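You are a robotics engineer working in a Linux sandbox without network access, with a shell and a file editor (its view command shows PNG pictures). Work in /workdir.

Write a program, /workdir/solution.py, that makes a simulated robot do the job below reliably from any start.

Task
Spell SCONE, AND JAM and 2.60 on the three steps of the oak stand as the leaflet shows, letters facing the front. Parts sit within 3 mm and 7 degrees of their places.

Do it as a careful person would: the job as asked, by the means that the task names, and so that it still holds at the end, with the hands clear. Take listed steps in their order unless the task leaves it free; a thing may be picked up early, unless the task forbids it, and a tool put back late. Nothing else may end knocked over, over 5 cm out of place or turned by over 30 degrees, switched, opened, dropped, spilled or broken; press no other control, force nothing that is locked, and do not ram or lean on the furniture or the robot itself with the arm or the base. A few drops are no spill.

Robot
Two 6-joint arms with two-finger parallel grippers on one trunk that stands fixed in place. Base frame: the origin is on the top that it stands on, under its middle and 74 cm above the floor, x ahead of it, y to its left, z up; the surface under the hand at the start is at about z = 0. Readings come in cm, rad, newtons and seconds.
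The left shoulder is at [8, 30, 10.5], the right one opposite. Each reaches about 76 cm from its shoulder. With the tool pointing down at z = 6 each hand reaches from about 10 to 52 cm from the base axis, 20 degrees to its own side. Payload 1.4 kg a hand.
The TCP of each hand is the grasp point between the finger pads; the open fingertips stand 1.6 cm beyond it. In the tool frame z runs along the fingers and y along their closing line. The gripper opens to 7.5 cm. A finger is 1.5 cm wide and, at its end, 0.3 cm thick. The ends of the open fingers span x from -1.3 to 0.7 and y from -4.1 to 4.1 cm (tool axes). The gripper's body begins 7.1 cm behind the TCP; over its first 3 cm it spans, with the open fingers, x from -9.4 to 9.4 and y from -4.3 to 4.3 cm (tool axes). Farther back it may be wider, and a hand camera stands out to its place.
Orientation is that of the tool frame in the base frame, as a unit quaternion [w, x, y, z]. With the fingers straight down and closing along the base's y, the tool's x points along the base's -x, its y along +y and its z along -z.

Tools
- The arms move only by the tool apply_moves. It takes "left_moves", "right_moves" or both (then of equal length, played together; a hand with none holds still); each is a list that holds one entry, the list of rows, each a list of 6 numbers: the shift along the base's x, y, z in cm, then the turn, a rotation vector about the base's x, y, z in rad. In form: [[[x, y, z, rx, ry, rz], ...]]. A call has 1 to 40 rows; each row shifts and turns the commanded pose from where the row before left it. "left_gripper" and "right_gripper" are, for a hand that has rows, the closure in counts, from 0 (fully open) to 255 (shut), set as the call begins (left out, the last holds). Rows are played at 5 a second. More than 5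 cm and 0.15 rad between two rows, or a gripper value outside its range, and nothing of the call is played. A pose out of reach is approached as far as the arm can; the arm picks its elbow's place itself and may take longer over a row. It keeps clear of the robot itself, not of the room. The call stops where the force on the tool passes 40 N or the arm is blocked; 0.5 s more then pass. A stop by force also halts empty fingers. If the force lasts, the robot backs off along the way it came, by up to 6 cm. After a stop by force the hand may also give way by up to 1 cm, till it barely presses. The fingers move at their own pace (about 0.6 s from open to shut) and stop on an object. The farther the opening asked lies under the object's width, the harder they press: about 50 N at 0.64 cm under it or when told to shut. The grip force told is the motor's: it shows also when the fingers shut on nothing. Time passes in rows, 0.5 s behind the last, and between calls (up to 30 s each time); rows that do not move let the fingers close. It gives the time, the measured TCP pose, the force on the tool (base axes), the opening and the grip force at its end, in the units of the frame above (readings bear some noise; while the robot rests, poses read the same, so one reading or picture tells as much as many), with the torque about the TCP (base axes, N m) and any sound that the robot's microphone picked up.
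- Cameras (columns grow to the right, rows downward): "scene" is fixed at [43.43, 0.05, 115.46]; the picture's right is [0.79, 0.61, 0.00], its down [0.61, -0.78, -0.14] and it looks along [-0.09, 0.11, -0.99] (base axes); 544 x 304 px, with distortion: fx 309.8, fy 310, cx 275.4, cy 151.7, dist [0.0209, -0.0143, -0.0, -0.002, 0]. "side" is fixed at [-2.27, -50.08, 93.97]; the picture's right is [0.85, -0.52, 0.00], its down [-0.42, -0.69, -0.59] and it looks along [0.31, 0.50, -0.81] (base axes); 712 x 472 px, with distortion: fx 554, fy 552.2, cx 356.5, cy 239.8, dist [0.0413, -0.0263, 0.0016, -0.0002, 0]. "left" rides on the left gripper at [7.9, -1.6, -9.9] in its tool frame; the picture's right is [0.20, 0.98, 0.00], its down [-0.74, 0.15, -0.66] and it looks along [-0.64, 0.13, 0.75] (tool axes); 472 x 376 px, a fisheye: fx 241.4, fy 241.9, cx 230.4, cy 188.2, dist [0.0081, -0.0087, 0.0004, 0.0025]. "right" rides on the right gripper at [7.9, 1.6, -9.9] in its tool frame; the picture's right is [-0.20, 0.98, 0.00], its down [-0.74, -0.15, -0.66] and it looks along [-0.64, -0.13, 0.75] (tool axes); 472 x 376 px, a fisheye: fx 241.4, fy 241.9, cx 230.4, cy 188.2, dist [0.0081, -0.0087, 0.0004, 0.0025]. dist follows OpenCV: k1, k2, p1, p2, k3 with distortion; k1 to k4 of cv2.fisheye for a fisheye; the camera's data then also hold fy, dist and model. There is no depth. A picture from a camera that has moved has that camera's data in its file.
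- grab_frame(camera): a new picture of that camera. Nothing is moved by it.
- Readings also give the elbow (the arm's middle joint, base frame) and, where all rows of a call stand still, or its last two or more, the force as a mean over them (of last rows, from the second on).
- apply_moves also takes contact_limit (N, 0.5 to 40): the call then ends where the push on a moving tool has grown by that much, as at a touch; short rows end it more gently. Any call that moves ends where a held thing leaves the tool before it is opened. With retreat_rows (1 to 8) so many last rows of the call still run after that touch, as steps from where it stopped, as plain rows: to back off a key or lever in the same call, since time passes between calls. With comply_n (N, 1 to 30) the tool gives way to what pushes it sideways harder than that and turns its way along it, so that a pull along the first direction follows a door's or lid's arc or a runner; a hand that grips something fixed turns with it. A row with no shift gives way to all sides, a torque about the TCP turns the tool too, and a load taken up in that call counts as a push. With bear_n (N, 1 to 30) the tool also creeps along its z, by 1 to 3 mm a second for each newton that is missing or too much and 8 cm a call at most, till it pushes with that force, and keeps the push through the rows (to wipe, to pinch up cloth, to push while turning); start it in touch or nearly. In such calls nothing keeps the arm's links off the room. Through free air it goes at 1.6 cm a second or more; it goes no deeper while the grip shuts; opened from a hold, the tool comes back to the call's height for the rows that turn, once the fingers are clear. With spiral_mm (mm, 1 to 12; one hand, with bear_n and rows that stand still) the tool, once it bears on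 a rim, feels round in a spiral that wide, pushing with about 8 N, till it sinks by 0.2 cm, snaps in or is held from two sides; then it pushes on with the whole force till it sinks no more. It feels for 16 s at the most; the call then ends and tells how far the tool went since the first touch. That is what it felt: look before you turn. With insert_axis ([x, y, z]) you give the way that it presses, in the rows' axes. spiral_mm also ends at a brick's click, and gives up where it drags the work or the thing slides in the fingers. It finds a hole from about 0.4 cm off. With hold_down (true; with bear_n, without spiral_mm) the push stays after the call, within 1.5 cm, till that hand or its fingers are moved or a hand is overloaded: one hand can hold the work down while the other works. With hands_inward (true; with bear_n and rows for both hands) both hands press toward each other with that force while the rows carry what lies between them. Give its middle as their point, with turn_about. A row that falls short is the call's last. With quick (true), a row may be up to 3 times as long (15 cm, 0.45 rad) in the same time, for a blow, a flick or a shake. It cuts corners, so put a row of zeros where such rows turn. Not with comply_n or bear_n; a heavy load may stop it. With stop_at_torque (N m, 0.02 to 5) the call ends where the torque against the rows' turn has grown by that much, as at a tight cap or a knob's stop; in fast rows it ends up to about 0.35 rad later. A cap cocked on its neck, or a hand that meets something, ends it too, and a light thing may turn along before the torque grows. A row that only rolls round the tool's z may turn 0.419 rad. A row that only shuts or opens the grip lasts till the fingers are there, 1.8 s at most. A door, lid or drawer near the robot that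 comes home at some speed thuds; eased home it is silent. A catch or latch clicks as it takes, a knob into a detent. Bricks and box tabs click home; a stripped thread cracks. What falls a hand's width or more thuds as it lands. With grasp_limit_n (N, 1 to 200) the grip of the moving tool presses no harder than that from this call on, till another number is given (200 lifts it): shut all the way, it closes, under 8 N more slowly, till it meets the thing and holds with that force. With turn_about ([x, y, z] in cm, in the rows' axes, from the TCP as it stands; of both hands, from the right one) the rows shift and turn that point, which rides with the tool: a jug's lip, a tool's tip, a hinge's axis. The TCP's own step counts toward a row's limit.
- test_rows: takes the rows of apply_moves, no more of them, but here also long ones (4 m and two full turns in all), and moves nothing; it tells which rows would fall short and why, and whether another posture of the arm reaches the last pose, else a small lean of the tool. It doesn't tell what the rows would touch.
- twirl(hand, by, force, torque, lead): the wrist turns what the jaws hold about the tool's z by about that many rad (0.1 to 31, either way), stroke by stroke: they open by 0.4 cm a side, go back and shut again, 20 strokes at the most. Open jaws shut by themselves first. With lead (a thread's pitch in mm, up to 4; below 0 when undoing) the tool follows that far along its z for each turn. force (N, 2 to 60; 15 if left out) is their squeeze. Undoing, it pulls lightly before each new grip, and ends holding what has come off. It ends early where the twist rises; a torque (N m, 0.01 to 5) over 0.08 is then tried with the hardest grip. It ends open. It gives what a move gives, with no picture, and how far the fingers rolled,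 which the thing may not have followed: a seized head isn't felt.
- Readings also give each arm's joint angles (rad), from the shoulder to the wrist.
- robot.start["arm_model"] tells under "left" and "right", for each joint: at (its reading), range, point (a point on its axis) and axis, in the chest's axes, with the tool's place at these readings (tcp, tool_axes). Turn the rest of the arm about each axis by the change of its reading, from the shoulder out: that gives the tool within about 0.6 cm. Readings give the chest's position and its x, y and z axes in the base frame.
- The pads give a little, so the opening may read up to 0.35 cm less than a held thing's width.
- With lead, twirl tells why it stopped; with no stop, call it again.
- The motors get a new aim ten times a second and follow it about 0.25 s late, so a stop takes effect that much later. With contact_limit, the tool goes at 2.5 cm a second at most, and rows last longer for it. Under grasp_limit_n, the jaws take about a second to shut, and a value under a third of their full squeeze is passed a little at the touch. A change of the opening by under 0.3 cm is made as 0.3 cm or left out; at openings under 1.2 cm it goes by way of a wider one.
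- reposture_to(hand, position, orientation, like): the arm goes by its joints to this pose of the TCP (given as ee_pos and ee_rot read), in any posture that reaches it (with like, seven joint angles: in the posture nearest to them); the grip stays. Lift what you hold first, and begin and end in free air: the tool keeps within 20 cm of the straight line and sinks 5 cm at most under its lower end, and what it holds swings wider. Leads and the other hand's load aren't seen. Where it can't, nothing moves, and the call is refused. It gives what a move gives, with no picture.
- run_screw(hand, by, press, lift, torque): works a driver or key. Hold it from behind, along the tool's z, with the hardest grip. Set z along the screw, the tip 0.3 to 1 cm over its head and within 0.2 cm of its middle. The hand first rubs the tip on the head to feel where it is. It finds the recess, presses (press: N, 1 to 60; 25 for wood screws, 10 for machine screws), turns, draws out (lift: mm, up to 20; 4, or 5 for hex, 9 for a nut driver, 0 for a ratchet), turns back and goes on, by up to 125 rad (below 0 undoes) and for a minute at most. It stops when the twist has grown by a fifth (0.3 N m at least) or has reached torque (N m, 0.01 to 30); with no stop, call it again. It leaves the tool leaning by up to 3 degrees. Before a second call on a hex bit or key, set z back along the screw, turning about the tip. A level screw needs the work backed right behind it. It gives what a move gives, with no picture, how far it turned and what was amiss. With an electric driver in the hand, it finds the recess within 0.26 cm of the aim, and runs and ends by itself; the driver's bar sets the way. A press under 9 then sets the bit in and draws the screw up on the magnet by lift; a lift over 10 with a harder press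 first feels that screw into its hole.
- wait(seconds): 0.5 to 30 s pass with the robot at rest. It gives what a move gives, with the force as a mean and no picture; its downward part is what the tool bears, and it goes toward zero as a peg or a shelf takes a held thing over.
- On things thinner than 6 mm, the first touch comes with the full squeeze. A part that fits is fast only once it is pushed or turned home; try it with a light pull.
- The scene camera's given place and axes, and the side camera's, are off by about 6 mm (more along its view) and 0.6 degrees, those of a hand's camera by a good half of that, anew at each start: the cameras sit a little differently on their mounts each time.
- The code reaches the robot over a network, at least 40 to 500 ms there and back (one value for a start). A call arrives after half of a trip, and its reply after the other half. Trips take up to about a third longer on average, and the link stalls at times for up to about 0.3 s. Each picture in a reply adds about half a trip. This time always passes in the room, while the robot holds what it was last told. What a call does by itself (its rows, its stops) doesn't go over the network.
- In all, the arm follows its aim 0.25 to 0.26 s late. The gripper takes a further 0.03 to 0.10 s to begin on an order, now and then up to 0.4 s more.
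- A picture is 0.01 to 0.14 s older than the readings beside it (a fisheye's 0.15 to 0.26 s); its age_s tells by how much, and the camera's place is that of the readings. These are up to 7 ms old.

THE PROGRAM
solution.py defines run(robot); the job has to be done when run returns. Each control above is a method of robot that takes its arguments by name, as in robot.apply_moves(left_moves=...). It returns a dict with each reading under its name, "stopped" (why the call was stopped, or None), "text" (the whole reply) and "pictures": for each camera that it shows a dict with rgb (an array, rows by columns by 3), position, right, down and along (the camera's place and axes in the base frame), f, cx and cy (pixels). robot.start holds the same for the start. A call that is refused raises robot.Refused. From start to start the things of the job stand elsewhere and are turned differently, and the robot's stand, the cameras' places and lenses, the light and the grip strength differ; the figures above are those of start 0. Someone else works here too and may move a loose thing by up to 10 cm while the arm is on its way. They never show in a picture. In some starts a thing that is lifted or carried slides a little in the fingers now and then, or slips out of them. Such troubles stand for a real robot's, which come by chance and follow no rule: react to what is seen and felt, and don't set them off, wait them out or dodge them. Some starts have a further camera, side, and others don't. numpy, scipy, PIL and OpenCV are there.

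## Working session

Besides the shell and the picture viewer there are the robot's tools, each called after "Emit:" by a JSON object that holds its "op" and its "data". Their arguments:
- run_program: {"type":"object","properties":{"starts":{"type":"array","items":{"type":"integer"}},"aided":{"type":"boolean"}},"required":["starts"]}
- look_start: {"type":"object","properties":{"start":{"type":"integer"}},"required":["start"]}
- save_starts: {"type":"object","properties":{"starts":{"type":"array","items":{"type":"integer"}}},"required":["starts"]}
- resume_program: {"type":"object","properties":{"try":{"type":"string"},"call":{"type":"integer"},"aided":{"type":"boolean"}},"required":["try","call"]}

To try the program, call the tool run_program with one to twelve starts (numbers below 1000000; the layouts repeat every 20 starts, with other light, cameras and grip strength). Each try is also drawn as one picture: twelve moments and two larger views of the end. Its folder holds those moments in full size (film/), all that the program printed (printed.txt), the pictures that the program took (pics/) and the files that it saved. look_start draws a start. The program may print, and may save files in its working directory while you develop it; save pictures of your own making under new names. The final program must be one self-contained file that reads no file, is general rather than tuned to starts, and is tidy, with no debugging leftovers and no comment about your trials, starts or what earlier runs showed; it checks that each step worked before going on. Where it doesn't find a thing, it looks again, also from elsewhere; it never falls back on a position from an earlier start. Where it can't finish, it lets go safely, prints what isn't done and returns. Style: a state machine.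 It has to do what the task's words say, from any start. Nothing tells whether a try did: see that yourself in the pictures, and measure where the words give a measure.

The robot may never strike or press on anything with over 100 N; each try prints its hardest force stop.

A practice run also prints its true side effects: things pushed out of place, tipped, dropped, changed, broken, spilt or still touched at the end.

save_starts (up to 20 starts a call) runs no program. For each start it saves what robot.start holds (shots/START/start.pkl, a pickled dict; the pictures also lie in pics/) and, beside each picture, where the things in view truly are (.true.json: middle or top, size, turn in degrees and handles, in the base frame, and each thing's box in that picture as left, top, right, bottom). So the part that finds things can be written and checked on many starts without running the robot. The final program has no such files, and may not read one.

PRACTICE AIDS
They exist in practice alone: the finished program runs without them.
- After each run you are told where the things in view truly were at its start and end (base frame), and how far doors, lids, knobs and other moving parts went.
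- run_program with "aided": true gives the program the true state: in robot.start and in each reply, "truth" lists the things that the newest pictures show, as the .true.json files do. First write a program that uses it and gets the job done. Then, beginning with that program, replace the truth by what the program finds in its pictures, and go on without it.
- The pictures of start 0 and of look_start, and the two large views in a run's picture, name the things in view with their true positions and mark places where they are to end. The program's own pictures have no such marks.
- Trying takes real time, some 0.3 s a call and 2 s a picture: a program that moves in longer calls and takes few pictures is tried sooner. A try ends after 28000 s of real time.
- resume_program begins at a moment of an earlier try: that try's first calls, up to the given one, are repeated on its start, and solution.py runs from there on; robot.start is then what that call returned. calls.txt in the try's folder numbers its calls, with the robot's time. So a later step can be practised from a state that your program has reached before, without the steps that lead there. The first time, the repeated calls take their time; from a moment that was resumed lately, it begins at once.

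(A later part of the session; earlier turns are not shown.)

View /workdir/v/a.png

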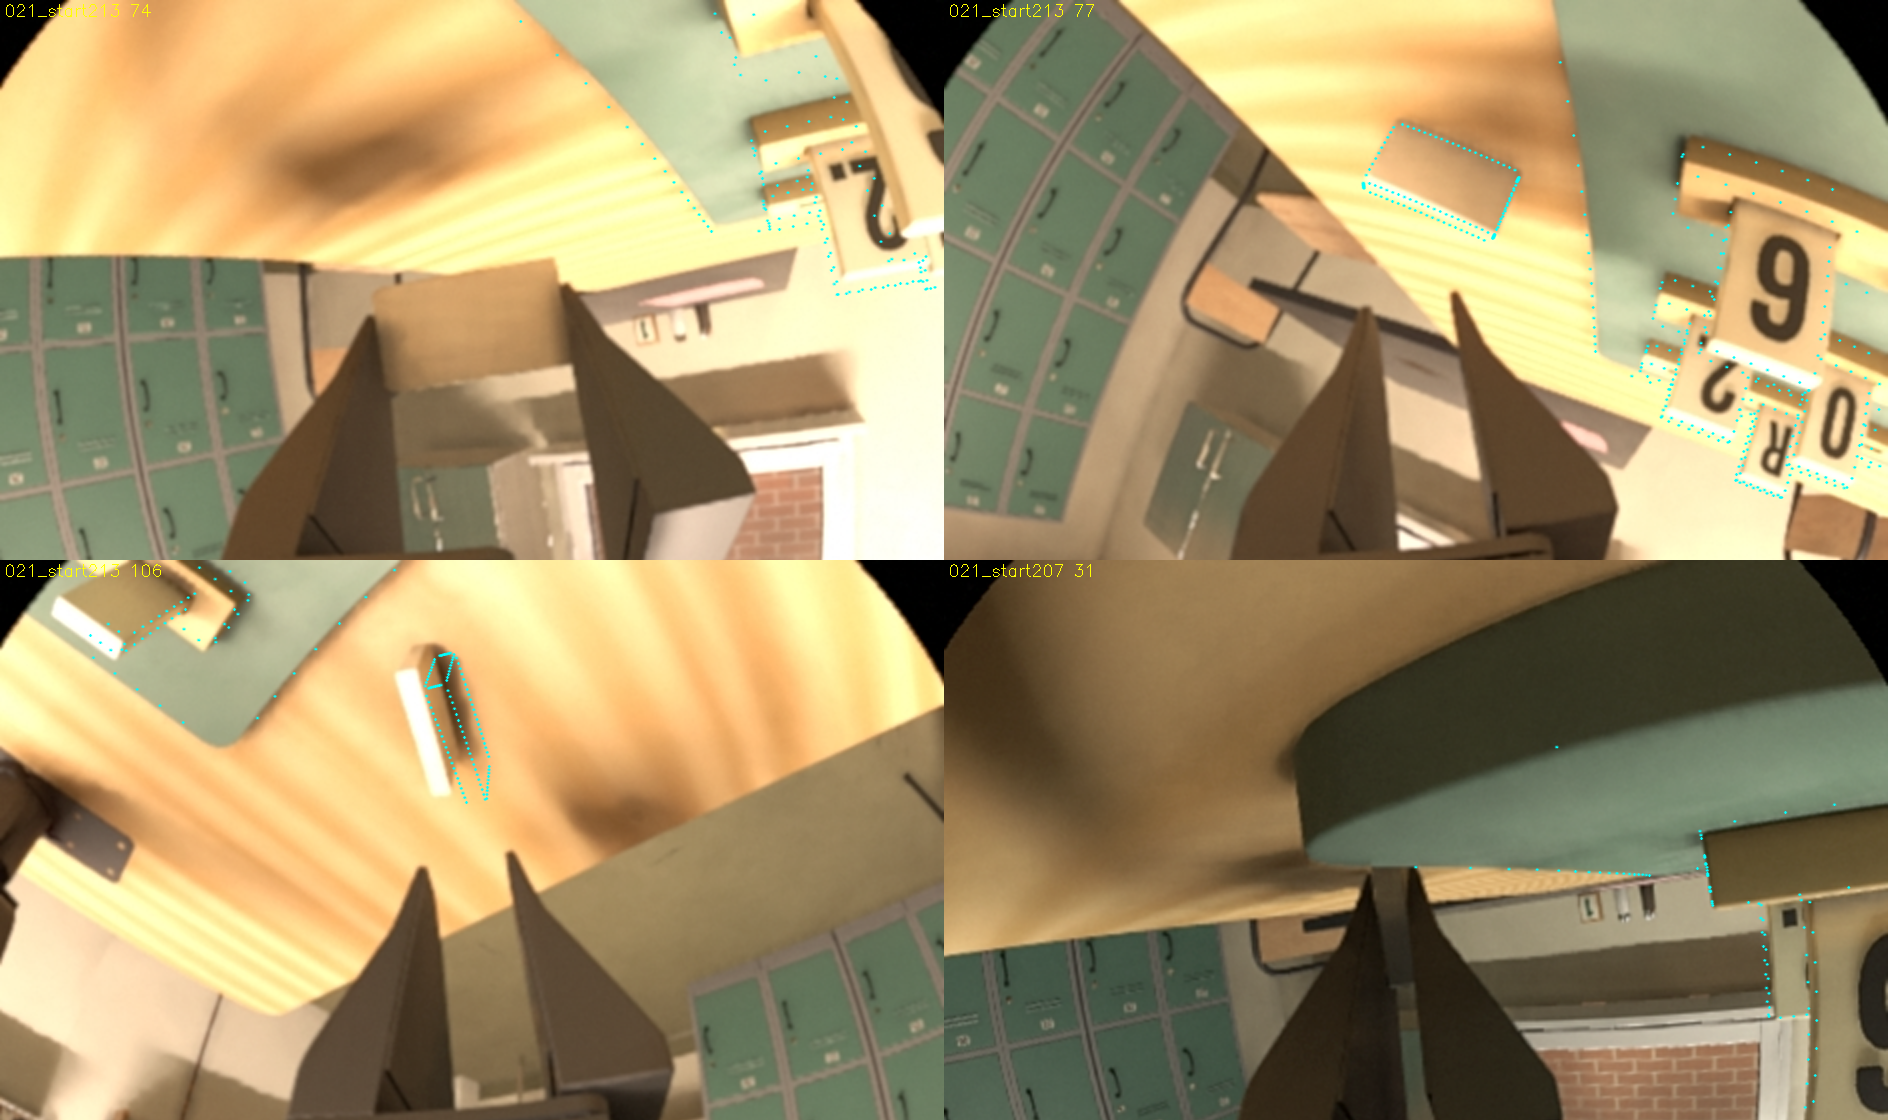

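```bash
cd /workdir && wc -l src/* && cat src/g_job.py
```

```text
   144 src/a_geometry.py
   225 src/b_shapes.py
   217 src/c_vision.py
    45 src/c_wglyphs.py
   139 src/d_world.py
   188 src/d_xloose.py
   356 src/e_plan.py
   249 src/f_arm.py
   493 src/g_job.py
  2056 total


# ------------------------------------------------------------------------------------------ job

# Where a hand looks at its half of the board from: out from the middle, back, height, turn, tilt.
VIEWPOINTS = [(22, -9, 21, -35, 15), (25, -6, 22, -10, 22), (28, -11, 20, 0, 15),
              (33, -6, 20, 15, 20), (29, -3, 22, 0, 25), (20, -4, 23, -25, 30)]
TRIAL_OFFSETS = [(0, 0), (0, 0), (0, 0.15), (0, -0.15), (0.2, 0), (-0.2, 0), (0.2, 0.15),
                 (-0.2, -0.15), (0.4, 0), (-0.4, 0), (0.2, -0.15), (-0.2, 0.15)]
AROUND = np.array([(0, 0, 0), (1, 0, 0), (-1, 0, 0), (0, 1, 0), (0, -1, 0)]) + 0.5 * UP
PATIENCE = 12       # transfers, searches and setbacks for one goal before the others go first
MOST_SETBACKS = 36


class Job:
    """The state machine: each state is a method that returns the next one.

    locate > survey > choose > take > carry > insert > release > choose ... > inspect > finish.
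    A tile that goes astray takes the way of search > choose > gather > set_down > search ...,
    and any step that fails leads to regroup.
    """

    def __init__(self, robot):
        self.robot, self.world = robot, World()
        left, right = Arm(robot, self.world, "left"), Arm(robot, self.world, "right")
        left.other, right.other = right, left
        self.arms, self.arm = {1: left, -1: right}, left
        self.goal = self.transfer = None
        self.lean = 0.0
        self.clue = None        # where a tile that has gone astray was last
        self.setbacks, self.barred = [], []
        self.efforts, self.patience = Counter(), PATIENCE

    @property
    def glyph(self):
        return GOALS[self.goal]

    def run(self):
        state = self.locate
        while state:
            note("STATE", state.__name__)  # dbg
            try:
                state = state()
            except (Setback, self.robot.Refused) as setback:
                print(f"Setback in {state.__name__}: {setback}")
                note("setback:", setback)  # dbg
                self.setbacks.append(setback)
                self.efforts[self.goal] += 1
                hopeless = len(self.setbacks) > MOST_SETBACKS or self.efforts[None] > 2
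                state = self.finish if hopeless else self.regroup if self.goal else self.locate

    # Finding things

    def locate(self):
        """Find the board and the stand from afar, and then with a hand's camera from well above."""
        world, eyes, board_seen = self.world, [], False
        for _ in range(6):
            board_seen = board_seen or self.look_from_afar()
            if not self.aim_at(apply(world.frame("board"), 12 * AROUND), 33, eyes, 0.6 * UP):
                continue
            picture = self.arm.snap()
            keep("over", picture, self.arm)  # dbg
            eyes.append(picture.eye)
            board, stand = find_furniture(picture, self.arm.in_the_way())
            if board is not None and not board_seen:
                world.put("board", board, 3.0, 0.05)
            if stand is not None:
                world.put("stand", stand, 3.0, 0.06)
                if self.arm.register(picture, "stand") and self.arm.register(picture, "board"):
                    return self.survey if self.goal is None else self.resume()
        raise Astray("the stand and the board can't be found")

    def look_from_afar(self):
        """Tell whether a fixed camera shows the board; follow the stand if it has been moved."""
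        arms = [Boxes(arm_boxes(arm.side, arm.joints)) for arm in self.arms.values()]
        for camera in filter(self.robot.start["pictures"].get, ("scene", "side")):
            picture = Picture(self.robot.grab_frame(camera=camera)["pictures"][camera])
            board, stand = find_furniture(picture, arms)
            if board is not None:
                self.world.put("board", board, 1.2, 0.012)
                if stand is not None and "stand" in self.world.found:
                    self.world.put("stand", stand, 1.5, 0.03)
                return True
        return False

    def survey(self):
        """Read the tiles in the racks with the hands' cameras."""
        world, readings = self.world, {slot: [] for slot in RACK_SLOTS}
        for arm in self.arms.values():
            mine = [slot for slot in RACK_SLOTS if slot.x * arm.side < 0]
            self.arm, looks = arm, 0
            arm.other.park()
            for out, back, height, swing, tilt in VIEWPOINTS:
                place = planar(-arm.side * out, back, (90 + arm.side * swing) * DEGREE, height)
                with contextlib.suppress(Setback):
                    arm.travel(world.frame("board") @ place @ turn("y", -tilt * DEGREE) @ DOWN,
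                               TAKING_GAP)
                    picture = arm.look("board")
                    looks += 1
                    for slot in mine:
                        scores = glyph_scores(picture, world.seat(slot),
                                              world.solids(slot) + arm.in_the_way())
                        if scores is not None and scores.max() > 0.85:
                            readings[slot].append(scores)
                    arm.register(picture, "stand")
                if looks > 1 and all(readings[slot] for slot in mine):
                    break
            if not any(readings[slot] for slot in mine):
                raise Astray(f"the {arm.name} hand can't make out its racks")
        slots = [slot for slot in RACK_SLOTS if readings[slot]]
        scores = np.array([np.mean(readings[slot], 0) for slot in slots])
        scores = scores[:, [GLYPHS.index(glyph) for glyph in TILE_SET]]
        for row, column in zip(*linear_sum_assignment(scores, maximize=True)):
            world.tiles[slots[row]] = Tile(TILE_SET[column], False)
        note("read", "".join(tile.glyph or "?" for tile in world.tiles.values()), scores.max(1))  # dbg
        return self.choose

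    def aim_at(self, targets, distance, eyes, facing=0.3 * UP):
        """Turn the better placed hand's camera on the targets; tell whether that could be done."""
        options = []
        for arm in self.arms.values():
            if arm.other.held is None:
                space = Space(self.world, arm.side, TAKING_GAP, arm.held)
                merit, tool = space.viewpoint(arm, targets, distance, eyes, facing)
                options.append((merit + 0.3 * (arm is self.arm), arm, tool))
        _, arm, tool = max(options, key=lambda option: option[0])
        if tool is not None:
            arm.other.park()
            self.arm = arm
            with contextlib.suppress(Unreachable):
                arm.travel(tool, TAKING_GAP if arm.held is None else None)
                return True
        return False

    def view_of(self, targets, distance, earlier=(), facing=0.3 * UP):
        """A list of one view of the targets from another side than before, or an empty one."""
        eyes = [view.picture.eye for view in earlier]
        view = self.aim_at(targets, distance, eyes, facing) and self.arm.view()
        return [view] if view else []

    def mislay(self, place):
        """Give up the belief that a tile is at a place, but still keep clear of it."""
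        self.clue = (self.world.seat(place) @ TILE_MIDDLE)[:3, 3]
        self.world.hazards.append(Boxes(TILE_BOX, self.world.seat(place), 0.2))
        self.world.tiles.pop(place, None)

    def search(self):
        """Look over the table for the tile that is wanted, first around where it was last."""
        world = self.world
        for place in [place for place, tile in world.tiles.items() if tile.glyph is None]:
            self.mislay(place)
        clue = world.frame("board")[:3, 3] + 30 * UP if self.clue is None else self.clue
        leads = [clue] if distance_to(world.solids(), clue[None, None]) < 3 else []
        ground, examined, views = world.ground(), [], []
        apart = np.linalg.norm(ground[:, None, :2] - ground[:, :2], axis=2)
        chance = np.exp(-np.linalg.norm((ground - clue)[:, :2], axis=1) / 6) + 0.003
        for _ in range(22):
            if leads:
                examined.append(min(leads, key=lambda lead: np.linalg.norm(lead - clue)))
                views = []
                if self.examine(examined[-1], views) == self.glyph:
                    self.clue, world.hazards = None, []
                    return self.choose
            else:
                focus = apart[(np.exp(-(apart / 6) ** 2) @ chance).argmax()] < 8
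                views = self.view_of(ground[focus], 25, views)
                chance[focus] *= 0.5
            for view in views:
                chance[view.sees(ground) & view.sees(ground + 2.5 * UP)] *= 0.1
                leads += view.blobs()
            leads = [lead for lead in leads
                     if all(np.linalg.norm((lead - place)[:2]) > 4 for place in examined)]
        self.clue, world.hazards = None, []
        self.efforts[self.goal] += PATIENCE // 2
        raise Setback(f"a tile {self.glyph} can't be found")

    def examine(self, place, views):
        """Add views of a place from several sides; note the tile there, and tell its glyph."""
        world = self.world
        note("   examine", place)  # dbg
        world.hazards.append(Boxes([place - (2, 2, 3), place + (2, 2, 3.5)]))
        for _ in range(5):
            if len(views) < 3:
                views += self.view_of(place + AROUND, 18, views)
        middle, slot = find_tile(views, place, world) if len(views) > 1 else (None, None)
        if middle is None:
            return None
        spot = Spot(inverse(world.frame("board")) @ middle @ inverse(TILE_MIDDLE), sure=False)
        world.tiles[spot] = Tile(self.glyph, False)
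        return self.identify(spot, views, slot)

    def identify(self, spot, views, slot=None):
        """Read a loose tile, looking at both its faces if need be, and note it anew; its glyph."""
        world = self.world
        glyph, pose = read_tile(views, spot, world, self.glyph)
        for normal in (-pose[:3, 1], pose[:3, 1]):
            if glyph is None and -0.5 < normal[2] < 0.9:
                before = (pose @ TILE_MIDDLE)[:3, 3] + 1.5 * normal
                views += self.view_of(before + AROUND, 17, facing=1.5 * normal)
                glyph, pose = read_tile(views, spot, world, self.glyph)
        del world.tiles[spot]
        if slot and glyph and upright(pose):
            world.tiles[slot] = Tile(glyph, bool(pose[:3, 1] @ world.seat(slot)[:3, 1] < 0))
        else:
            spot = Spot(inverse(world.frame("board")) @ pose, sure=glyph is not None)
            world.tiles[spot] = Tile(glyph or self.glyph, False)
        note("FOUND", glyph, slot, (spot.pose @ TILE_MIDDLE)[:3, 3], pose[2, :3])  # dbg
        return glyph or self.glyph

    # Deciding

    def in_place(self, slot):
        return slot in GOALS and self.world.tiles.get(slot) == Tile(GOALS[slot], False)

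    def choose(self):
        """Settle which tile goes next, and how."""
        world, goal = self.world, self.goal
        wanting = [slot for slot, glyph in GOALS.items() if not self.in_place(slot)
                   and (slot not in world.tiles or world.tiles[slot].glyph == glyph)]
        if not (self.clue is not None and self.efforts[goal] < self.patience):
            goal = next((slot for slot in wanting if self.efforts[slot] < self.patience), None)
        if goal is None and wanting and self.patience == PATIENCE:
            self.patience *= 2
            return self.choose
        if goal is None:
            return self.inspect
        if goal != self.goal:
            self.goal, self.barred = goal, []
        self.efforts[goal] += 1
        sources = [Stop(place, tile.turned) for place, tile in world.tiles.items()
                   if tile.glyph == self.glyph and not self.in_place(place)]
        if self.clue is not None or not sources:
            return self.search
        sources = [stop for stop in sources if stop.place not in RACK_SLOTS] or sources
        routers = [Router(world, goal, source, self.barred) for source in sources]
        self.transfer = best_transfer(lambda leeway: [r.from_source(leeway) for r in routers])
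        if self.transfer is None:
            self.efforts[goal] += PATIENCE // 2
            self.mislay(sources[0].place)
            raise Setback(f"no hand can get at the tile {self.glyph}")
        t = self.transfer  # dbg
        note(f"===== {self.glyph} cost {t.cost:.2f} side {t.side} width {width_in(t.grip):.1f} tilt {np.degrees(np.arccos(-(world.seat(*t.source) @ t.grip)[2, 2])):.0f}", *[(s.place.owner, s.place.pose[:3, 3], s.place.pose[2, :3], s.turned) for s in (t.source, t.target)])  # dbg
        self.arms[-self.transfer.side].park()
        self.arm = self.arms[self.transfer.side]
        return self.gather if isinstance(self.transfer.source.place, Spot) else self.take

    def delivery(self):
        return self.set_down if isinstance(self.transfer.target.place, Spot) else self.carry

    def regroup(self):
        """Back off after a setback, and take stock of the hand and of the furniture."""
        arm, transfer = self.arm, self.transfer
        if arm.held is not None and not arm.gripping:
            self.clue, arm.held = (arm.tool @ arm.held @ TILE_MIDDLE)[:3, 3], None
        elif transfer:
            self.barred.append((arm.side, transfer.source if arm.held is None else transfer.target))
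        if arm.space().clearance(arm.joints[None])[0] < 3 or self.clue is not None:
            arm.rise(3.5)
        if isinstance(self.setbacks[-1], Astray) and self.efforts[self.goal] < self.patience:
            return self.locate
        return self.resume()

    def resume(self):
        return self.choose if self.arm.held is None else self.reroute

    def reroute(self):
        """Find another place for the tile in the hand: a spot, if it has proved hard to place."""
        arm, source = self.arm, self.transfer.source
        hard = isinstance(self.setbacks[-1], Misfit) or self.efforts[self.goal] >= self.patience

        def allowed(place):
            return (isinstance(place, Spot) or not hard) and (source.place.sure or not upright(place.pose))

        router = Router(self.world, self.goal, None, self.barred)
        transfer = best_transfer(lambda leeway: [router.from_hand(arm, allowed, leeway)])
        if transfer is None or self.efforts[self.goal] > self.patience + 3:
            self.put_aside()
            return self.choose
        self.transfer = transfer._replace(source=source)
        return self.delivery()

    # Handling a tile

    def take(self):
        """Take the tile out of its slot by its faces."""
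        arm, world, grip, source = self.arm, self.world, self.transfer.grip, self.transfer.source
        lean = arm.space(without=source.place).docking(source, grip[None], True)[1][0]
        depth = SLOT_DEPTH[source.place.owner]
        above = off_tile(world.over(source, -depth, lean), grip)
        arm.travel(arm.space(TAKING_GAP).standoff(above, world.seat(*source)), TAKING_GAP)
        self.expect_tile(arm.look(source.place.owner), source.place)
        tile = world.over(source, -depth, lean)
        arm.glide(off_tile(tile, grip), tile @ grip)
        note("   off", untwist(inverse(tile @ grip) @ arm.tool))  # dbg
        return self.lift(depth + FREE)

    def gather(self):
        """Pick up a loose tile."""
        arm, world, grip, source = self.arm, self.world, self.transfer.grip, self.transfer.source
        gap = width_in(grip) + LOOSE_PLAY
        arm.travel(arm.space(gap).standoff(off_tile(world.seat(*source), grip), np.eye(4)), gap)
        self.expect_tile(arm.glance(), source.place)
        arm.glide(off_tile(world.seat(*source), grip))
        self.expect_tile(arm.glance(), source.place)
        tile = world.seat(*source)
        arm.glide(off_tile(tile, grip), lifted(tile @ grip, 0.5), pace=0.5)
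        arm.glide(lifted(tile @ grip, -0.05), pace=0.25)
        note("   off", untwist(inverse(tile @ grip) @ arm.tool), arm.force)  # dbg
        if np.linalg.norm(apply(arm.tool, PAD) - apply(tile @ grip, PAD)) > 0.6:
            raise Setback("the fingers can't get round the tile")
        return self.lift(2.0)

    def expect_tile(self, picture, place):
        """See that a tile is at its place, and follow a loose one that has shifted a little."""
        tile, loose = self.world.seat(place), isinstance(place, Spot)
        near, far = self.arm.match_tile(picture, tile, on_level(tile) if loose else IN_PLACE, place)
        if near.count > 40 and max(near.share, far.share / 2) < 0.15:
            self.mislay(place)
            raise Setback("the tile isn't where it was")
        if loose and far.beats(near):
            note("   SHIFTED")  # dbg
            place.pose = nudged(place.pose, far)

    def lift(self, height):
        """Shut the fingers on the tile, see how it sits between them, and lift it clear."""
        arm, world, source = self.arm, self.world, self.transfer.source
        if not arm.grip(self.transfer.grip):
            self.mislay(source.place)
            raise Setback("the fingers missed the tile")
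        del world.tiles[source.place]
        arm.glance([source.place.owner])
        arm.held = between_pads(inverse(arm.tool) @ world.seat(*source))
        note("   held", untwist(self.transfer.grip @ arm.held))  # dbg
        clear = shift(z=height) @ arm.tool
        arm.glide(clear, arm.space().standoff(clear, world.frame(source.place.owner)))
        return self.delivery()

    def hand_at(self, height, aside=(0, 0)):
        tile = self.world.over(self.transfer.target, height, self.lean) @ shift(*aside)
        return tile @ inverse(self.arm.held)

    def miss(self):
        """Where the held tile's foot is, seen from the mouth of the slot that it is to go into."""
        mouth = self.world.over(self.transfer.target, 0, self.lean)
        return (inverse(mouth) @ self.arm.tool @ self.arm.held)[:3, 3]

    def plan_docking(self):
        cost, lean = self.arm.space(loaded=False).docking(self.transfer.target,
                                                          inverse(self.arm.held)[None], False)
        note("   lean", lean, cost)  # dbg
        self.lean = lean[0]
        return cost[0] < np.inf

    def watch(self):
        """Look at the slot and at the tile in the hand."""
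        arm = self.arm
        if not arm.gripping:
            raise Setback("the tile has slipped out")
        if arm.notice_slide(arm.look(self.transfer.target.place.owner)) and not self.plan_docking():
            raise Setback("the tile has slid too far in the fingers")

    def carry(self):
        """Bring the tile close to its slot."""
        arm = self.arm
        self.plan_docking()
        arm.travel(arm.space().standoff(self.hand_at(FREE), self.world.seat(*self.transfer.target)))
        self.watch()
        return self.insert

    def insert(self):
        """Line the tile up over the slot by sight and ease it in; feel around if it won't go."""
        arm = self.arm
        arm.glide(self.hand_at(FREE), self.hand_at(HOVER))
        for aside in TRIAL_OFFSETS:
            self.watch()
            note("   MISS", self.miss(), aside)  # dbg
            if np.abs(self.miss()[:2] - aside).max() > 0.25:
                arm.glide(self.hand_at(HOVER, aside))
                self.watch()
                note("   MISS", self.miss(), aside)  # dbg
            arm.glide(self.hand_at(HOVER - 0.1, aside), self.hand_at(-0.55, aside), pace=0.2)
            note("   DOWN", self.miss(), arm.force)  # dbg
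            if self.miss()[2] < -0.33:
                return self.release
            arm.retrace()
        raise Misfit("the tile won't go into its slot")

    def release(self):
        """Let the tile sink home, draw the fingers off it and see that it stands in its slot."""
        arm, world, target = self.arm, self.world, self.transfer.target
        arm.glide(self.hand_at(let_go_height(self.lean), self.miss()[:2] / 2), pace=0.25)
        note("   SEAT", self.miss(), arm.force)  # dbg
        above = arm.let_go(LEAVING_GAP - TILE_THICKNESS)
        world.tiles[target.place] = Tile(self.glyph, target.turned)
        arm.glide(above, arm.space().standoff(above, world.seat(*target)))
        near, far = arm.match_tile(arm.look(target.place.owner), world.seat(*target), IN_PLACE,
                                   target.place)
        if near.share < 0.45 or far.support > 1.3 * near.support:
            note("DOUBT")  # dbg
            self.mislay(target.place)
        return self.choose

    def set_down(self):
        """Put the tile down at a spot on the table."""
        arm, world = self.arm, self.world
        spot = Spot(self.transfer.target.place.pose, self.transfer.source.place.sure)

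        def hand_at(height):
            return shift(z=height) @ world.seat(spot) @ inverse(arm.held)

        arm.travel(arm.space().standoff(hand_at(1.5), np.eye(4)))
        arm.glance()
        arm.glide(hand_at(1.5), hand_at(0.6))
        arm.glance()
        if not arm.gripping:
            raise Setback("the tile has slipped out")
        arm.glide(hand_at(-0.25), pace=0.2)
        note("   SET", untwist(inverse(hand_at(0)) @ arm.tool), arm.force)  # dbg
        above = arm.let_go(LOOSE_PLAY)
        world.tiles[spot] = Tile(self.glyph, False)
        arm.glide(above, arm.space().standoff(above, np.eye(4)))
        if np.abs(spot.pose[2, :3]).max() < 0.99:
            self.mislay(spot)
            return self.choose
        self.expect_tile(arm.glance(), spot)
        if not spot.sure:
            self.identify(spot, [])
        return self.choose

    def put_aside(self):
        """Lower the tile onto whatever lies below the hand, and let go of it there."""
        arm = self.arm
        postures = [arm.space().posture(shift(z=-drop) @ arm.tool) for drop in np.arange(0, 25, 0.3)]
        free = (arm.space().clearance(np.array(postures)) > 0.2) & (joint_room(np.array(postures)) > 0)
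        with contextlib.suppress(Setback):
            arm.glide(arm.space().tool(postures[max(free.argmin() - 1, 0)]))
        self.clue = (arm.tool @ arm.held @ TILE_MIDDLE)[:3, 3]
        arm.let_go(LOOSE_PLAY)
        arm.rise(5.0)

    # Ending

    def inspect(self):
        """Read the lines on the stand from the front; see to a tile that doesn't stand right."""
        world, views = self.world, []
        misread = Counter({slot: 0 for slot in GOALS if self.in_place(slot)})
        for _ in range(10):
            faces = {slot: apply(world.seat(slot), FACE[::9, ::8].reshape(-1, 3) - (0, 0.1, 0))
                     for slot in misread}
            if not faces:
                break
            first = next(iter(faces.values()))
            targets = np.vstack([face for face in faces.values()
                                 if np.linalg.norm(face[0] - first[0]) < 12])
            for view in self.view_of(targets, 22, views[-2:], 0.6 * UP - world.frame("stand")[:3, 1]):
                views.append(view)
                for slot in faces:
                    scores = view.glyph_scores(world.seat(slot), slot)
                    note("   inspect", GOALS[slot], None if scores is None else round(scores[GLYPHS.index(GOALS[slot])], 2))  # dbg
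                    if scores is None:
                        continue
                    misread[slot] += 1
                    if scores[GLYPHS.index(GOALS[slot])] > 0.8:
                        del misread[slot]
                    elif misread[slot] > 1 and self.efforts[slot] < 4:
                        self.goal, self.barred = slot, []
                        self.efforts[slot] += 1
                        self.mislay(slot)
                        return self.choose
        return self.finish

    def finish(self):
        """Let go, get the hands clear and tell what isn't done."""
        if self.arm.gripping:
            with contextlib.suppress(Setback, self.robot.Refused):
                self.put_aside()
        for arm in (self.arm, self.arm.other):
            for _ in range(3):
                try:
                    arm.park()
                except (Setback, self.robot.Refused):
                    arm.rise(3.0)
        for slot, glyph in GOALS.items():
            if not self.in_place(slot):
                step = ("bottom", "middle", "top")[[slot in row for row in STEP_SLOTS].index(True)]
                print(f"Not done: the {glyph} of the {step} step isn't in its place.")
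        return None


def run(robot):
    guarded(lambda r: Job(r).run(), robot)  # dbg
    return  # dbg
    Job(robot).run()
```

```bash
cd /workdir && cat src/a_geometry.py src/b_shapes.py
```

```text
"""Spell SCONE / AND JAM / 2.60 on the oak letter stand.

The stand, the tile board and the tiles are found by fitting wire models of them to the edges in
the pictures. Every look through a hand's camera also calibrates that arm. A tile is taken by its
faces, carried along a planned path, lined up over its slot by sight and eased in. A tile that no
arm can bring over in one go changes hands in a spare slot. `Job` is the state machine.

Lengths are in cm and angles in rad; a pose is a 4 x 4 matrix.
"""
import base64
import contextlib
import itertools
import zlib
from collections import Counter, namedtuple

import cv2
import numpy as np
from scipy.optimize import linear_sum_assignment
from scipy.spatial.transform import Rotation

DEGREE = np.pi / 180
UP = np.array([0.0, 0.0, 1.0])
RANDOM = np.random.default_rng(0)


# ---------------------------------------------------------------------------------------- poses

def shift(x=0.0, y=0.0, z=0.0):
    pose = np.eye(4)
    pose[:3, 3] = x, y, z
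    return pose


def twist(vector):
    """The pose (or poses) of a rotation vector followed by a shift."""
    vector = np.asarray(vector, float)
    pose = np.zeros(vector.shape[:-1] + (4, 4))
    pose[..., :3, :3] = Rotation.from_rotvec(vector[..., :3]).as_matrix()
    pose[..., :3, 3] = vector[..., 3:]
    pose[..., 3, 3] = 1
    return pose


def untwist(pose):
    return np.r_[Rotation.from_matrix(pose[:3, :3]).as_rotvec(), pose[:3, 3]]


def turn(axis, angle):
    """The turn (or turns) about the x, y or z axis."""
    return twist(np.multiply.outer(angle, np.eye(6)["xyz".index(axis)]))


def planar(x, y, yaw, z=0.0):
    return shift(x, y, z) @ turn("z", yaw)


def heading(pose):
    return np.arctan2(pose[1, 0], pose[0, 0])


def inverse(pose):
    return np.linalg.inv(pose)


def apply(pose, points):
    return np.asarray(points, float) @ np.swapaxes(pose[..., :3, :3], -1, -2) + (
        pose[:3, 3] if pose.ndim == 2 else pose[:, None, :3, 3])


def step_between(start, end):
    """The row of apply_moves that leads from one pose to the other."""
    return np.r_[end[:3, 3] - start[:3, 3], untwist(end @ inverse(start))[:3]]


def row_size(row):
    return max(np.linalg.norm(row[:3]), 28 * np.linalg.norm(row[3:]))


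def unit(vectors):
    return vectors / (np.linalg.norm(vectors, axis=-1, keepdims=True) + 1e-12)


def slopes(function, x, step=1e-4):
    """A function's value at x and its Jacobian."""
    value = function(x)
    return value, np.stack([(function(x + step * e) - value) / step for e in np.eye(len(x))], -1)


# ----------------------------------------------------------------------------------- kinematics

SIDES = (1, -1)     # left, right
UPPER_ARM, FOREARM, WRIST, WRIST_MOTOR, FOREARM_BEND = 26.4, 25.23, 7.4, 5.0, 1.8109
WRIST_TO_TCP = np.array([4.4, 0.0, 16.63])
JOINT_MIN = np.array([-2.58, -1.536, 0.4, -1.536, 0.035, -2.059])
JOINT_MAX = np.array([3.02, 2.059, 3.054, 1.536, 3.107, 2.059])
JOINT_LEVER = np.array([50.0, 45.0, 40.0, 28.0, 21.0, 13.0])
DOWN = np.diag([-1.0, 1.0, -1.0, 1.0])


def arm_foot(side):
    return np.array([6.0, 30.0 * side, 10.5])


def forward(side, joints):
    """The tool's pose, and the places of shoulder, elbow, two wrist joints and wrist motor."""
    q = np.moveaxis(np.asarray(joints, float), -1, 0)
    swing, bend, pitch = -side * q[0], FOREARM_BEND - q[1] - q[2], q[1] + q[2] + q[3] - np.pi
    out = np.cumsum([2.0 + 0 * swing, UPPER_ARM * np.sin(q[1]), FOREARM * np.cos(bend),
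                     -WRIST * np.sin(pitch), WRIST_MOTOR * np.cos(pitch)], 0)
    up = np.cumsum([0 * swing, UPPER_ARM * np.cos(q[1]), FOREARM * np.sin(bend),
                    -WRIST * np.cos(pitch), -WRIST_MOTOR * np.sin(pitch)], 0)
    chain = np.stack([out * np.cos(swing), out * np.sin(swing), up], -1) + arm_foot(side)
    tool = (turn("z", swing) @ turn("y", pitch) @ turn("x", side * (q[4] - np.pi / 2))
            @ turn("z", side * q[5]) @ DOWN)
    tool[..., :3, 3] = chain[3] + tool[..., :3, :3] @ WRIST_TO_TCP
    return tool, chain


def backward(side, tool):
    """The joint angles of a tool pose (or poses); the elbow is straight where it is too far."""
    wrist = tool[..., :3, 3] - tool[..., :3, :3] @ WRIST_TO_TCP - arm_foot(side)
    swing = np.arctan2(wrist[..., 1], wrist[..., 0])
    m = turn("z", -swing) @ tool @ DOWN
    pitch = np.arctan2(m[..., 0, 2], m[..., 2, 2])
    out = np.hypot(wrist[..., 0], wrist[..., 1]) - 2.0 + WRIST * np.sin(pitch)
    up = wrist[..., 2] + WRIST * np.cos(pitch)
    reach, rise = np.hypot(out, up), np.arctan2(up, out)
    upper, lower = (np.arccos(np.clip((a * a + reach * reach - b * b) / (2 * a * reach), -1, 1))
                    for a, b in ((UPPER_ARM, FOREARM), (FOREARM, UPPER_ARM)))
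    shoulder = np.pi / 2 - rise - upper
    elbow = FOREARM_BEND - shoulder - rise + lower
    return np.stack([-side * swing, shoulder, elbow, pitch + np.pi - shoulder - elbow,
                     np.pi / 2 - side * np.arcsin(np.clip(m[..., 1, 2], -1, 1)),
                     side * np.arctan2(m[..., 1, 0], m[..., 1, 1])], -1)


def joint_room(joints):
    """How far the nearest joint is from its stop."""
    return np.minimum(joints - JOINT_MIN, JOINT_MAX - joints).min(-1)


def span(joints, others):
    """Roughly how far the hand travels between two postures."""
    return np.linalg.norm((joints - others) * JOINT_LEVER, axis=-1)
# --------------------------------------------------------------------------------------- shapes

FAR_AWAY = 200.0


class Boxes:
    """Solid boxes, each given by two corners, that lie square in one frame."""

    def __init__(self, corners, frame=np.eye(4), grow=0.0):
        corners = np.array(corners, float).reshape(-1, 2, 3)
        self.low, self.high = corners.min(1) - grow, corners.max(1) + grow
        self.into_frame = inverse(frame)

    def distance(self, points, horizon):
        """The distances of a table of points from the boxes (below zero inside), up to a horizon."""
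        points = np.float32(np.tensordot(self.into_frame[:3, :3], points, (1, 2)))
        result, least, most = np.full(points.shape[1:], horizon), points.min(2), points.max(2)
        for low, high in np.float32([self.low, self.high] - self.into_frame[:3, 3]).swapaxes(0, 1):
            near = ((most.T > low - horizon) & (least.T < high + horizon)).all(1)
            gaps = np.abs(points[:, near].T - (low + high) / 2) - (high - low) / 2
            outside = np.sqrt(np.square(np.maximum(gaps.T, 0)).sum(0))
            result[near] = np.minimum(result[near], outside + np.minimum(gaps.T.max(0), 0))
        return result

    def depth(self, eye, rays, skin=0.03):
        """After how many of its lengths each ray from the eye meets a box."""
        eye, rays = apply(self.into_frame, eye), self.into_frame[:3, :3] @ rays.T + 1e-9
        depth = np.full(rays.shape[1], FAR_AWAY)
        for low, high in zip(self.low + skin - eye, self.high - skin - eye):
            first, second = low[:, None] / rays, high[:, None] / rays
            enter, leave = np.minimum(first, second).max(0), np.maximum(first, second).min(0)
            np.minimum(depth, enter, out=depth, where=(0 < enter) & (enter < leave))
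        return depth


def distance_to(solids, points, horizon=8.0):
    """The distances of a table of points from the nearest solid or the table top."""
    return np.min([points[..., 2], *(solid.distance(points, horizon) for solid in solids)], 0)


def distance_to_rod(points, start, end):
    """The distances of each row of points from a line between two ends of its own."""
    way, points = (end - start)[..., None, :], points - start[..., None, :]
    along = (points * way).sum(-1, keepdims=True) / (way * way).sum(-1, keepdims=True)
    return np.linalg.norm(points - along.clip(0, 1) * way, axis=-1)


def in_sight(points, eye, solids):
    return np.all([solid.depth(eye, points - eye) > 1 for solid in solids], 0)


# A wire model is an array of edge samples; each holds a point, the edge's direction and, where
# it is known, the direction of the edge's darker side.

def line(start, end, spacing=0.8, dark=(0, 0, 0), trim=0.15):
    start, way = np.array(start, float), np.subtract(end, start).astype(float)
    length = np.linalg.norm(way) - 2 * trim
    count = max(1, round(length / spacing))
    along = trim + length * (np.arange(count) + 0.5) / count
    return np.array([[start + a * unit(way), unit(way), dark] for a in along])


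def box_wire(low, high, spacing=(0.8, 0.8, 0.8)):
    corners = itertools.product(*zip(low, high))
    return np.vstack([line(a, b, np.dot(spacing, np.not_equal(a, b)))
                      for a, b in itertools.combinations(corners, 2) if np.not_equal(a, b).sum() == 1])


def moved(wire, pose):
    wire = wire @ pose[:3, :3].T
    wire[:, 0] += pose[:3, 3]
    return wire


# A tile's frame lies in the middle of its foot: x along the line of text, y to its back, z up.
TILE_WIDTH, TILE_THICKNESS, TILE_HEIGHT = 3.2, 0.8, 5.6
TILE_BOX = np.array([[-TILE_WIDTH / 2, -TILE_THICKNESS / 2, 0],
                     [TILE_WIDTH / 2, TILE_THICKNESS / 2, TILE_HEIGHT]])
TILE_SIZE, TILE_MIDDLE = TILE_BOX[1] - TILE_BOX[0], shift(z=TILE_HEIGHT / 2)
TILE_WIRE = box_wire(*TILE_BOX, (0.5, 0.3, 0.5))
FINE_TILE_WIRE = box_wire(*TILE_BOX, (0.3, 0.05, 0.25))
FINE_TILE_WIRE[FINE_TILE_WIRE[:, 0, 2] == 0, 0] *= (0.92, 0.92, 1)      # its foot tapers
TILE_POINTS = np.array(list(itertools.product(*TILE_BOX.T[:2], np.linspace(0, TILE_HEIGHT, 5))))

# The frames of stand and board lie in the middle of their feet, with the same axes as a tile's.
SLOT_LENGTH, SLOT_WIDTH, SLOT_PITCH = 3.35, 0.92, 3.8
SLOT_DEPTH = {"stand": 1.4, "board": 1.17}
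STAND_HALF, STAND_BACK = 14.5, 8.3
STEPS = [(-8.3, 2.6), (-3.1, 6.4), (2.1, 10.2), (7.3, 19.6)]    # front and top; last: back board
STAND_BOXES = [[(-STAND_HALF, y, 0), (STAND_HALF, STAND_BACK, z)] for y, z in STEPS]
SIGN_BOX = [(-13.5, STEPS[3][0] - 0.1, 15.12), (13.5, STEPS[3][0], 19.15)]
STAND_ROOM = [(-19.5, -21, 0), (19.5, 21, 21)]  # where on the board the stand may be
TABLE_BOX = [(-55, -42, -1), (55, 36, 0)]       # about so, from the board
MAT = np.array([42.0, 15.0, 1.0])
RACKS = [(x, y) for x in (-29.0, 29.0) for y in (8.5, 0.0, -8.5)]
RACK_TOP = MAT[2] + SLOT_DEPTH["board"]
RACK_BOXES = [[(x - 9.5, y - 1.3, MAT[2]), (x + 9.5, y + 1.3, RACK_TOP)] for x, y in RACKS]
# The shifts by which a thing looks much the same.
REPEATS = {name: np.array([(x, 0, 0), (-x, 0, 0), (0, y, 0), (0, -y, 0)])
           for name, x, y in (("board", 6.2, 8.5), ("stand", SLOT_PITCH, 5.2))}
FOOT_HEIGHT = {"board": 0.0, "stand": MAT[2]}


class Slot(namedtuple("Slot", "owner x y z")):
    """The middle of a slot's floor, in its owner's frame."""

    sure = True

    @property
    def pose(self):
        return shift(self.x, self.y, self.z)


class Spot:
    """The pose of a tile that lies loose; `sure` tells that its head and face are known."""

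    owner = "board"

    def __init__(self, pose, sure=True):
        self.pose, self.sure = pose, sure


STEP_SLOTS = [[Slot("stand", k * SLOT_PITCH, y + 2.6, z - SLOT_DEPTH["stand"])
               for k in range(-3, 4)] for y, z in STEPS[:3]]
RACK_SLOTS = [Slot("board", x + k * 6.2, y, MAT[2]) for x, y in RACKS for k in (-1, 0, 1)]

# The leaflet's lines in its order, from the top step down; the tile "2" bears the point as well.
LINES = [" SCONE ", "AND JAM", "  260  "]
GOALS = {slot: glyph for text, slots in zip(LINES, STEP_SLOTS[::-1])
         for glyph, slot in zip(text, slots) if glyph != " "}


def mouth_wire(slot):
    x, y, z = slot.x, slot.y, slot.z + SLOT_DEPTH[slot.owner]
    a, b = SLOT_LENGTH / 2, SLOT_WIDTH / 2
    lines = [line((x - a, y + s * b, z), (x + a, y + s * b, z), 0.8, (0, -s, 0)) for s in (-1, 1)]
    return np.vstack(lines + [line((x + s * a, y - b, z), (x + s * a, y + b, z), 0.25, (-s, 0, 0), 0.2)
                              for s in (-1, 1)])


def stand_wire():
    lines = [mouth_wire(slot) for slot in itertools.chain(*STEP_SLOTS)]
    outline, level = [], 0.0
    for y, z in STEPS:
        outline += [(y, level), (y, z)]
        level = z
    outline += [(STAND_BACK, level), (STAND_BACK, 0.0)]
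    for before, corner in zip(np.roll(outline, 1, 0), outline):
        lines.append(line((-STAND_HALF, *corner), (STAND_HALF, *corner), 1.2))
        lines += [line((x, *before), (x, *corner)) for x in (-STAND_HALF, STAND_HALF)]
    (left, _, low), (right, y, high) = SIGN_BOX
    sign = [(left, y, low), (right, y, low), (right, y, high), (left, y, high)]
    return np.vstack(lines + [line(a, b, 1.0) for a, b in zip(np.roll(sign, 1, 0), sign)])


def board_wire():
    x, y, z = MAT
    rim = [line((2 - x, s * y, z), (x - 2, s * y, z), 1.5) for s in (-1, 1)]
    rim += [line((s * x, 2 - y, z), (s * x, y - 2, z), 1.5) for s in (-1, 1)]
    return np.vstack(rim + [box_wire(*box) for box in RACK_BOXES])


WIRES = {"stand": stand_wire(), "board": board_wire()}
MAT_BOX = [(-MAT[0], -MAT[1], 0), MAT]
SOLIDS = {"stand": STAND_BOXES, "board": [*RACK_BOXES, MAT_BOX]}

# A finger in tool axes: at each z, the x of its slanting back edge and its thickness.
FINGER = np.array([(1.55, -0.42, 0.28), (0.5, -1.38, 0.48), (-1.1, -2.54, 0.76),
                   (-2.0, -3.19, 1.12), (-3.5, -4.3, 1.75), (-4.9, -9.4, 2.34), (-6.3, -9.4, 2.34)])
FINGER_FRONT, FULL_GAP = 0.6, 7.5
PAD = np.array([0.0, 0.0, 1.1])     # the middle of the fingertips' pads


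def finger_sections(spacing):
    zs = np.arange(FINGER[0, 0], FINGER[-1, 0], -spacing)
    return zip(zs, *(np.interp(-zs, -FINGER[:, 0], FINGER[:, k]) for k in (1, 2)))


def finger_wire(gap):
    lines = []
    for s in (-1, 1):
        outer = [(FINGER_FRONT, s * (gap / 2 + t), z) for z, _, t in FINGER[:6]]
        back = [(x, s * gap / 2, z) for z, x, _ in FINGER[:5]]
        lines += [line(a, b, 0.25, (0, -s, 0), 0.05) for a, b in itertools.pairwise(outer)]
        lines += [line(a, b, 0.35, (1, 0, 0), 0.05) for a, b in itertools.pairwise(back)]
        tip = [(FINGER_FRONT, s * (gap / 2 + t), FINGER[0, 0]) for t in (-0.03, 0.12)]
        lines.append(line(*tip, 0.04, (0, 0, -1), 0.0))
    return np.vstack(lines)


def hand_boxes(gap):
    """What the hand hides from its own camera."""
    boxes = [[(back, s * gap / 2, z), (FINGER_FRONT, s * (gap / 2 + thickness), z + 0.7)]
             for z, back, thickness in list(finger_sections(0.7))[1:] for s in (-1, 1)]
    return boxes + [[(-9.4, -4.3 - gap / 3, -14.0), (0.8, 4.3 + gap / 3, -6.1)]]


def hand_points(side, gap):
    """Points on the skin of the fingers, the gripper, its motor and its camera, in tool axes."""
    points = []
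    for z, back, thickness in finger_sections(0.45):
        for s in (-1, 1):
            points += [(x, s * (gap / 2 + thickness), z)
                       for x in np.linspace(back, FINGER_FRONT, 2 + int(-back / 2.5))]
            points += [(x, s * gap / 2, z) for x in (back, FINGER_FRONT) if z > -2]
    points += [(x, y * half, z) for half, z in ((3.7, -6.3), (4.3, -7.1), (4.3, -8.6))
               for x in np.linspace(-9.4, 0.8, 5) for y in np.linspace(-1, 1, 7)]
    points += [(-4.4 + 3.3 * np.cos(a), 3.3 * np.sin(a), z)
               for z in (-10.5, -13.0) for a in np.arange(8) * np.pi / 4]
    camera = [(7.3, -10.9), (8.7, -9.5), (10.1, -10.9), (8.7, -12.3), (5.0, -11.0), (2.5, -11.3)]
    return np.array(points + [(x, y - 1.8 * side, z) for x, z in camera for y in (-1.1, 0, 1.1)])


def arm_boxes(side, joints):
    """Boxes round an arm, from its foot to its hand."""
    tool, chain = forward(side, joints)
    nodes = [arm_foot(side) * (1, 1, 0), *chain, apply(tool, (0, 0, -9)), apply(tool, (0, 0, -4))]
    return [(p - 5.5, p + 5.5) for a, b in itertools.pairwise(nodes) for p in np.linspace(a, b, 4)]


# The robot's trunk and its arms' feet, with the berth that it gives them.
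ROBOT_BODY = [[(-30, -7.5, 0), (5.5, 7.5, 80)],
              *([(1, y - 11, 0), (10.8, y + 11, 6)] for y in (-30, 30))]
# The leaflet leans somewhere in this box behind the board's left half.
LEAFLET_BOX, LEAFLET_ON_BOARD = [(-62, 0, -12), (8, 25, 42)], shift(y=16.0) @ turn("x", -25 * DEGREE)
```

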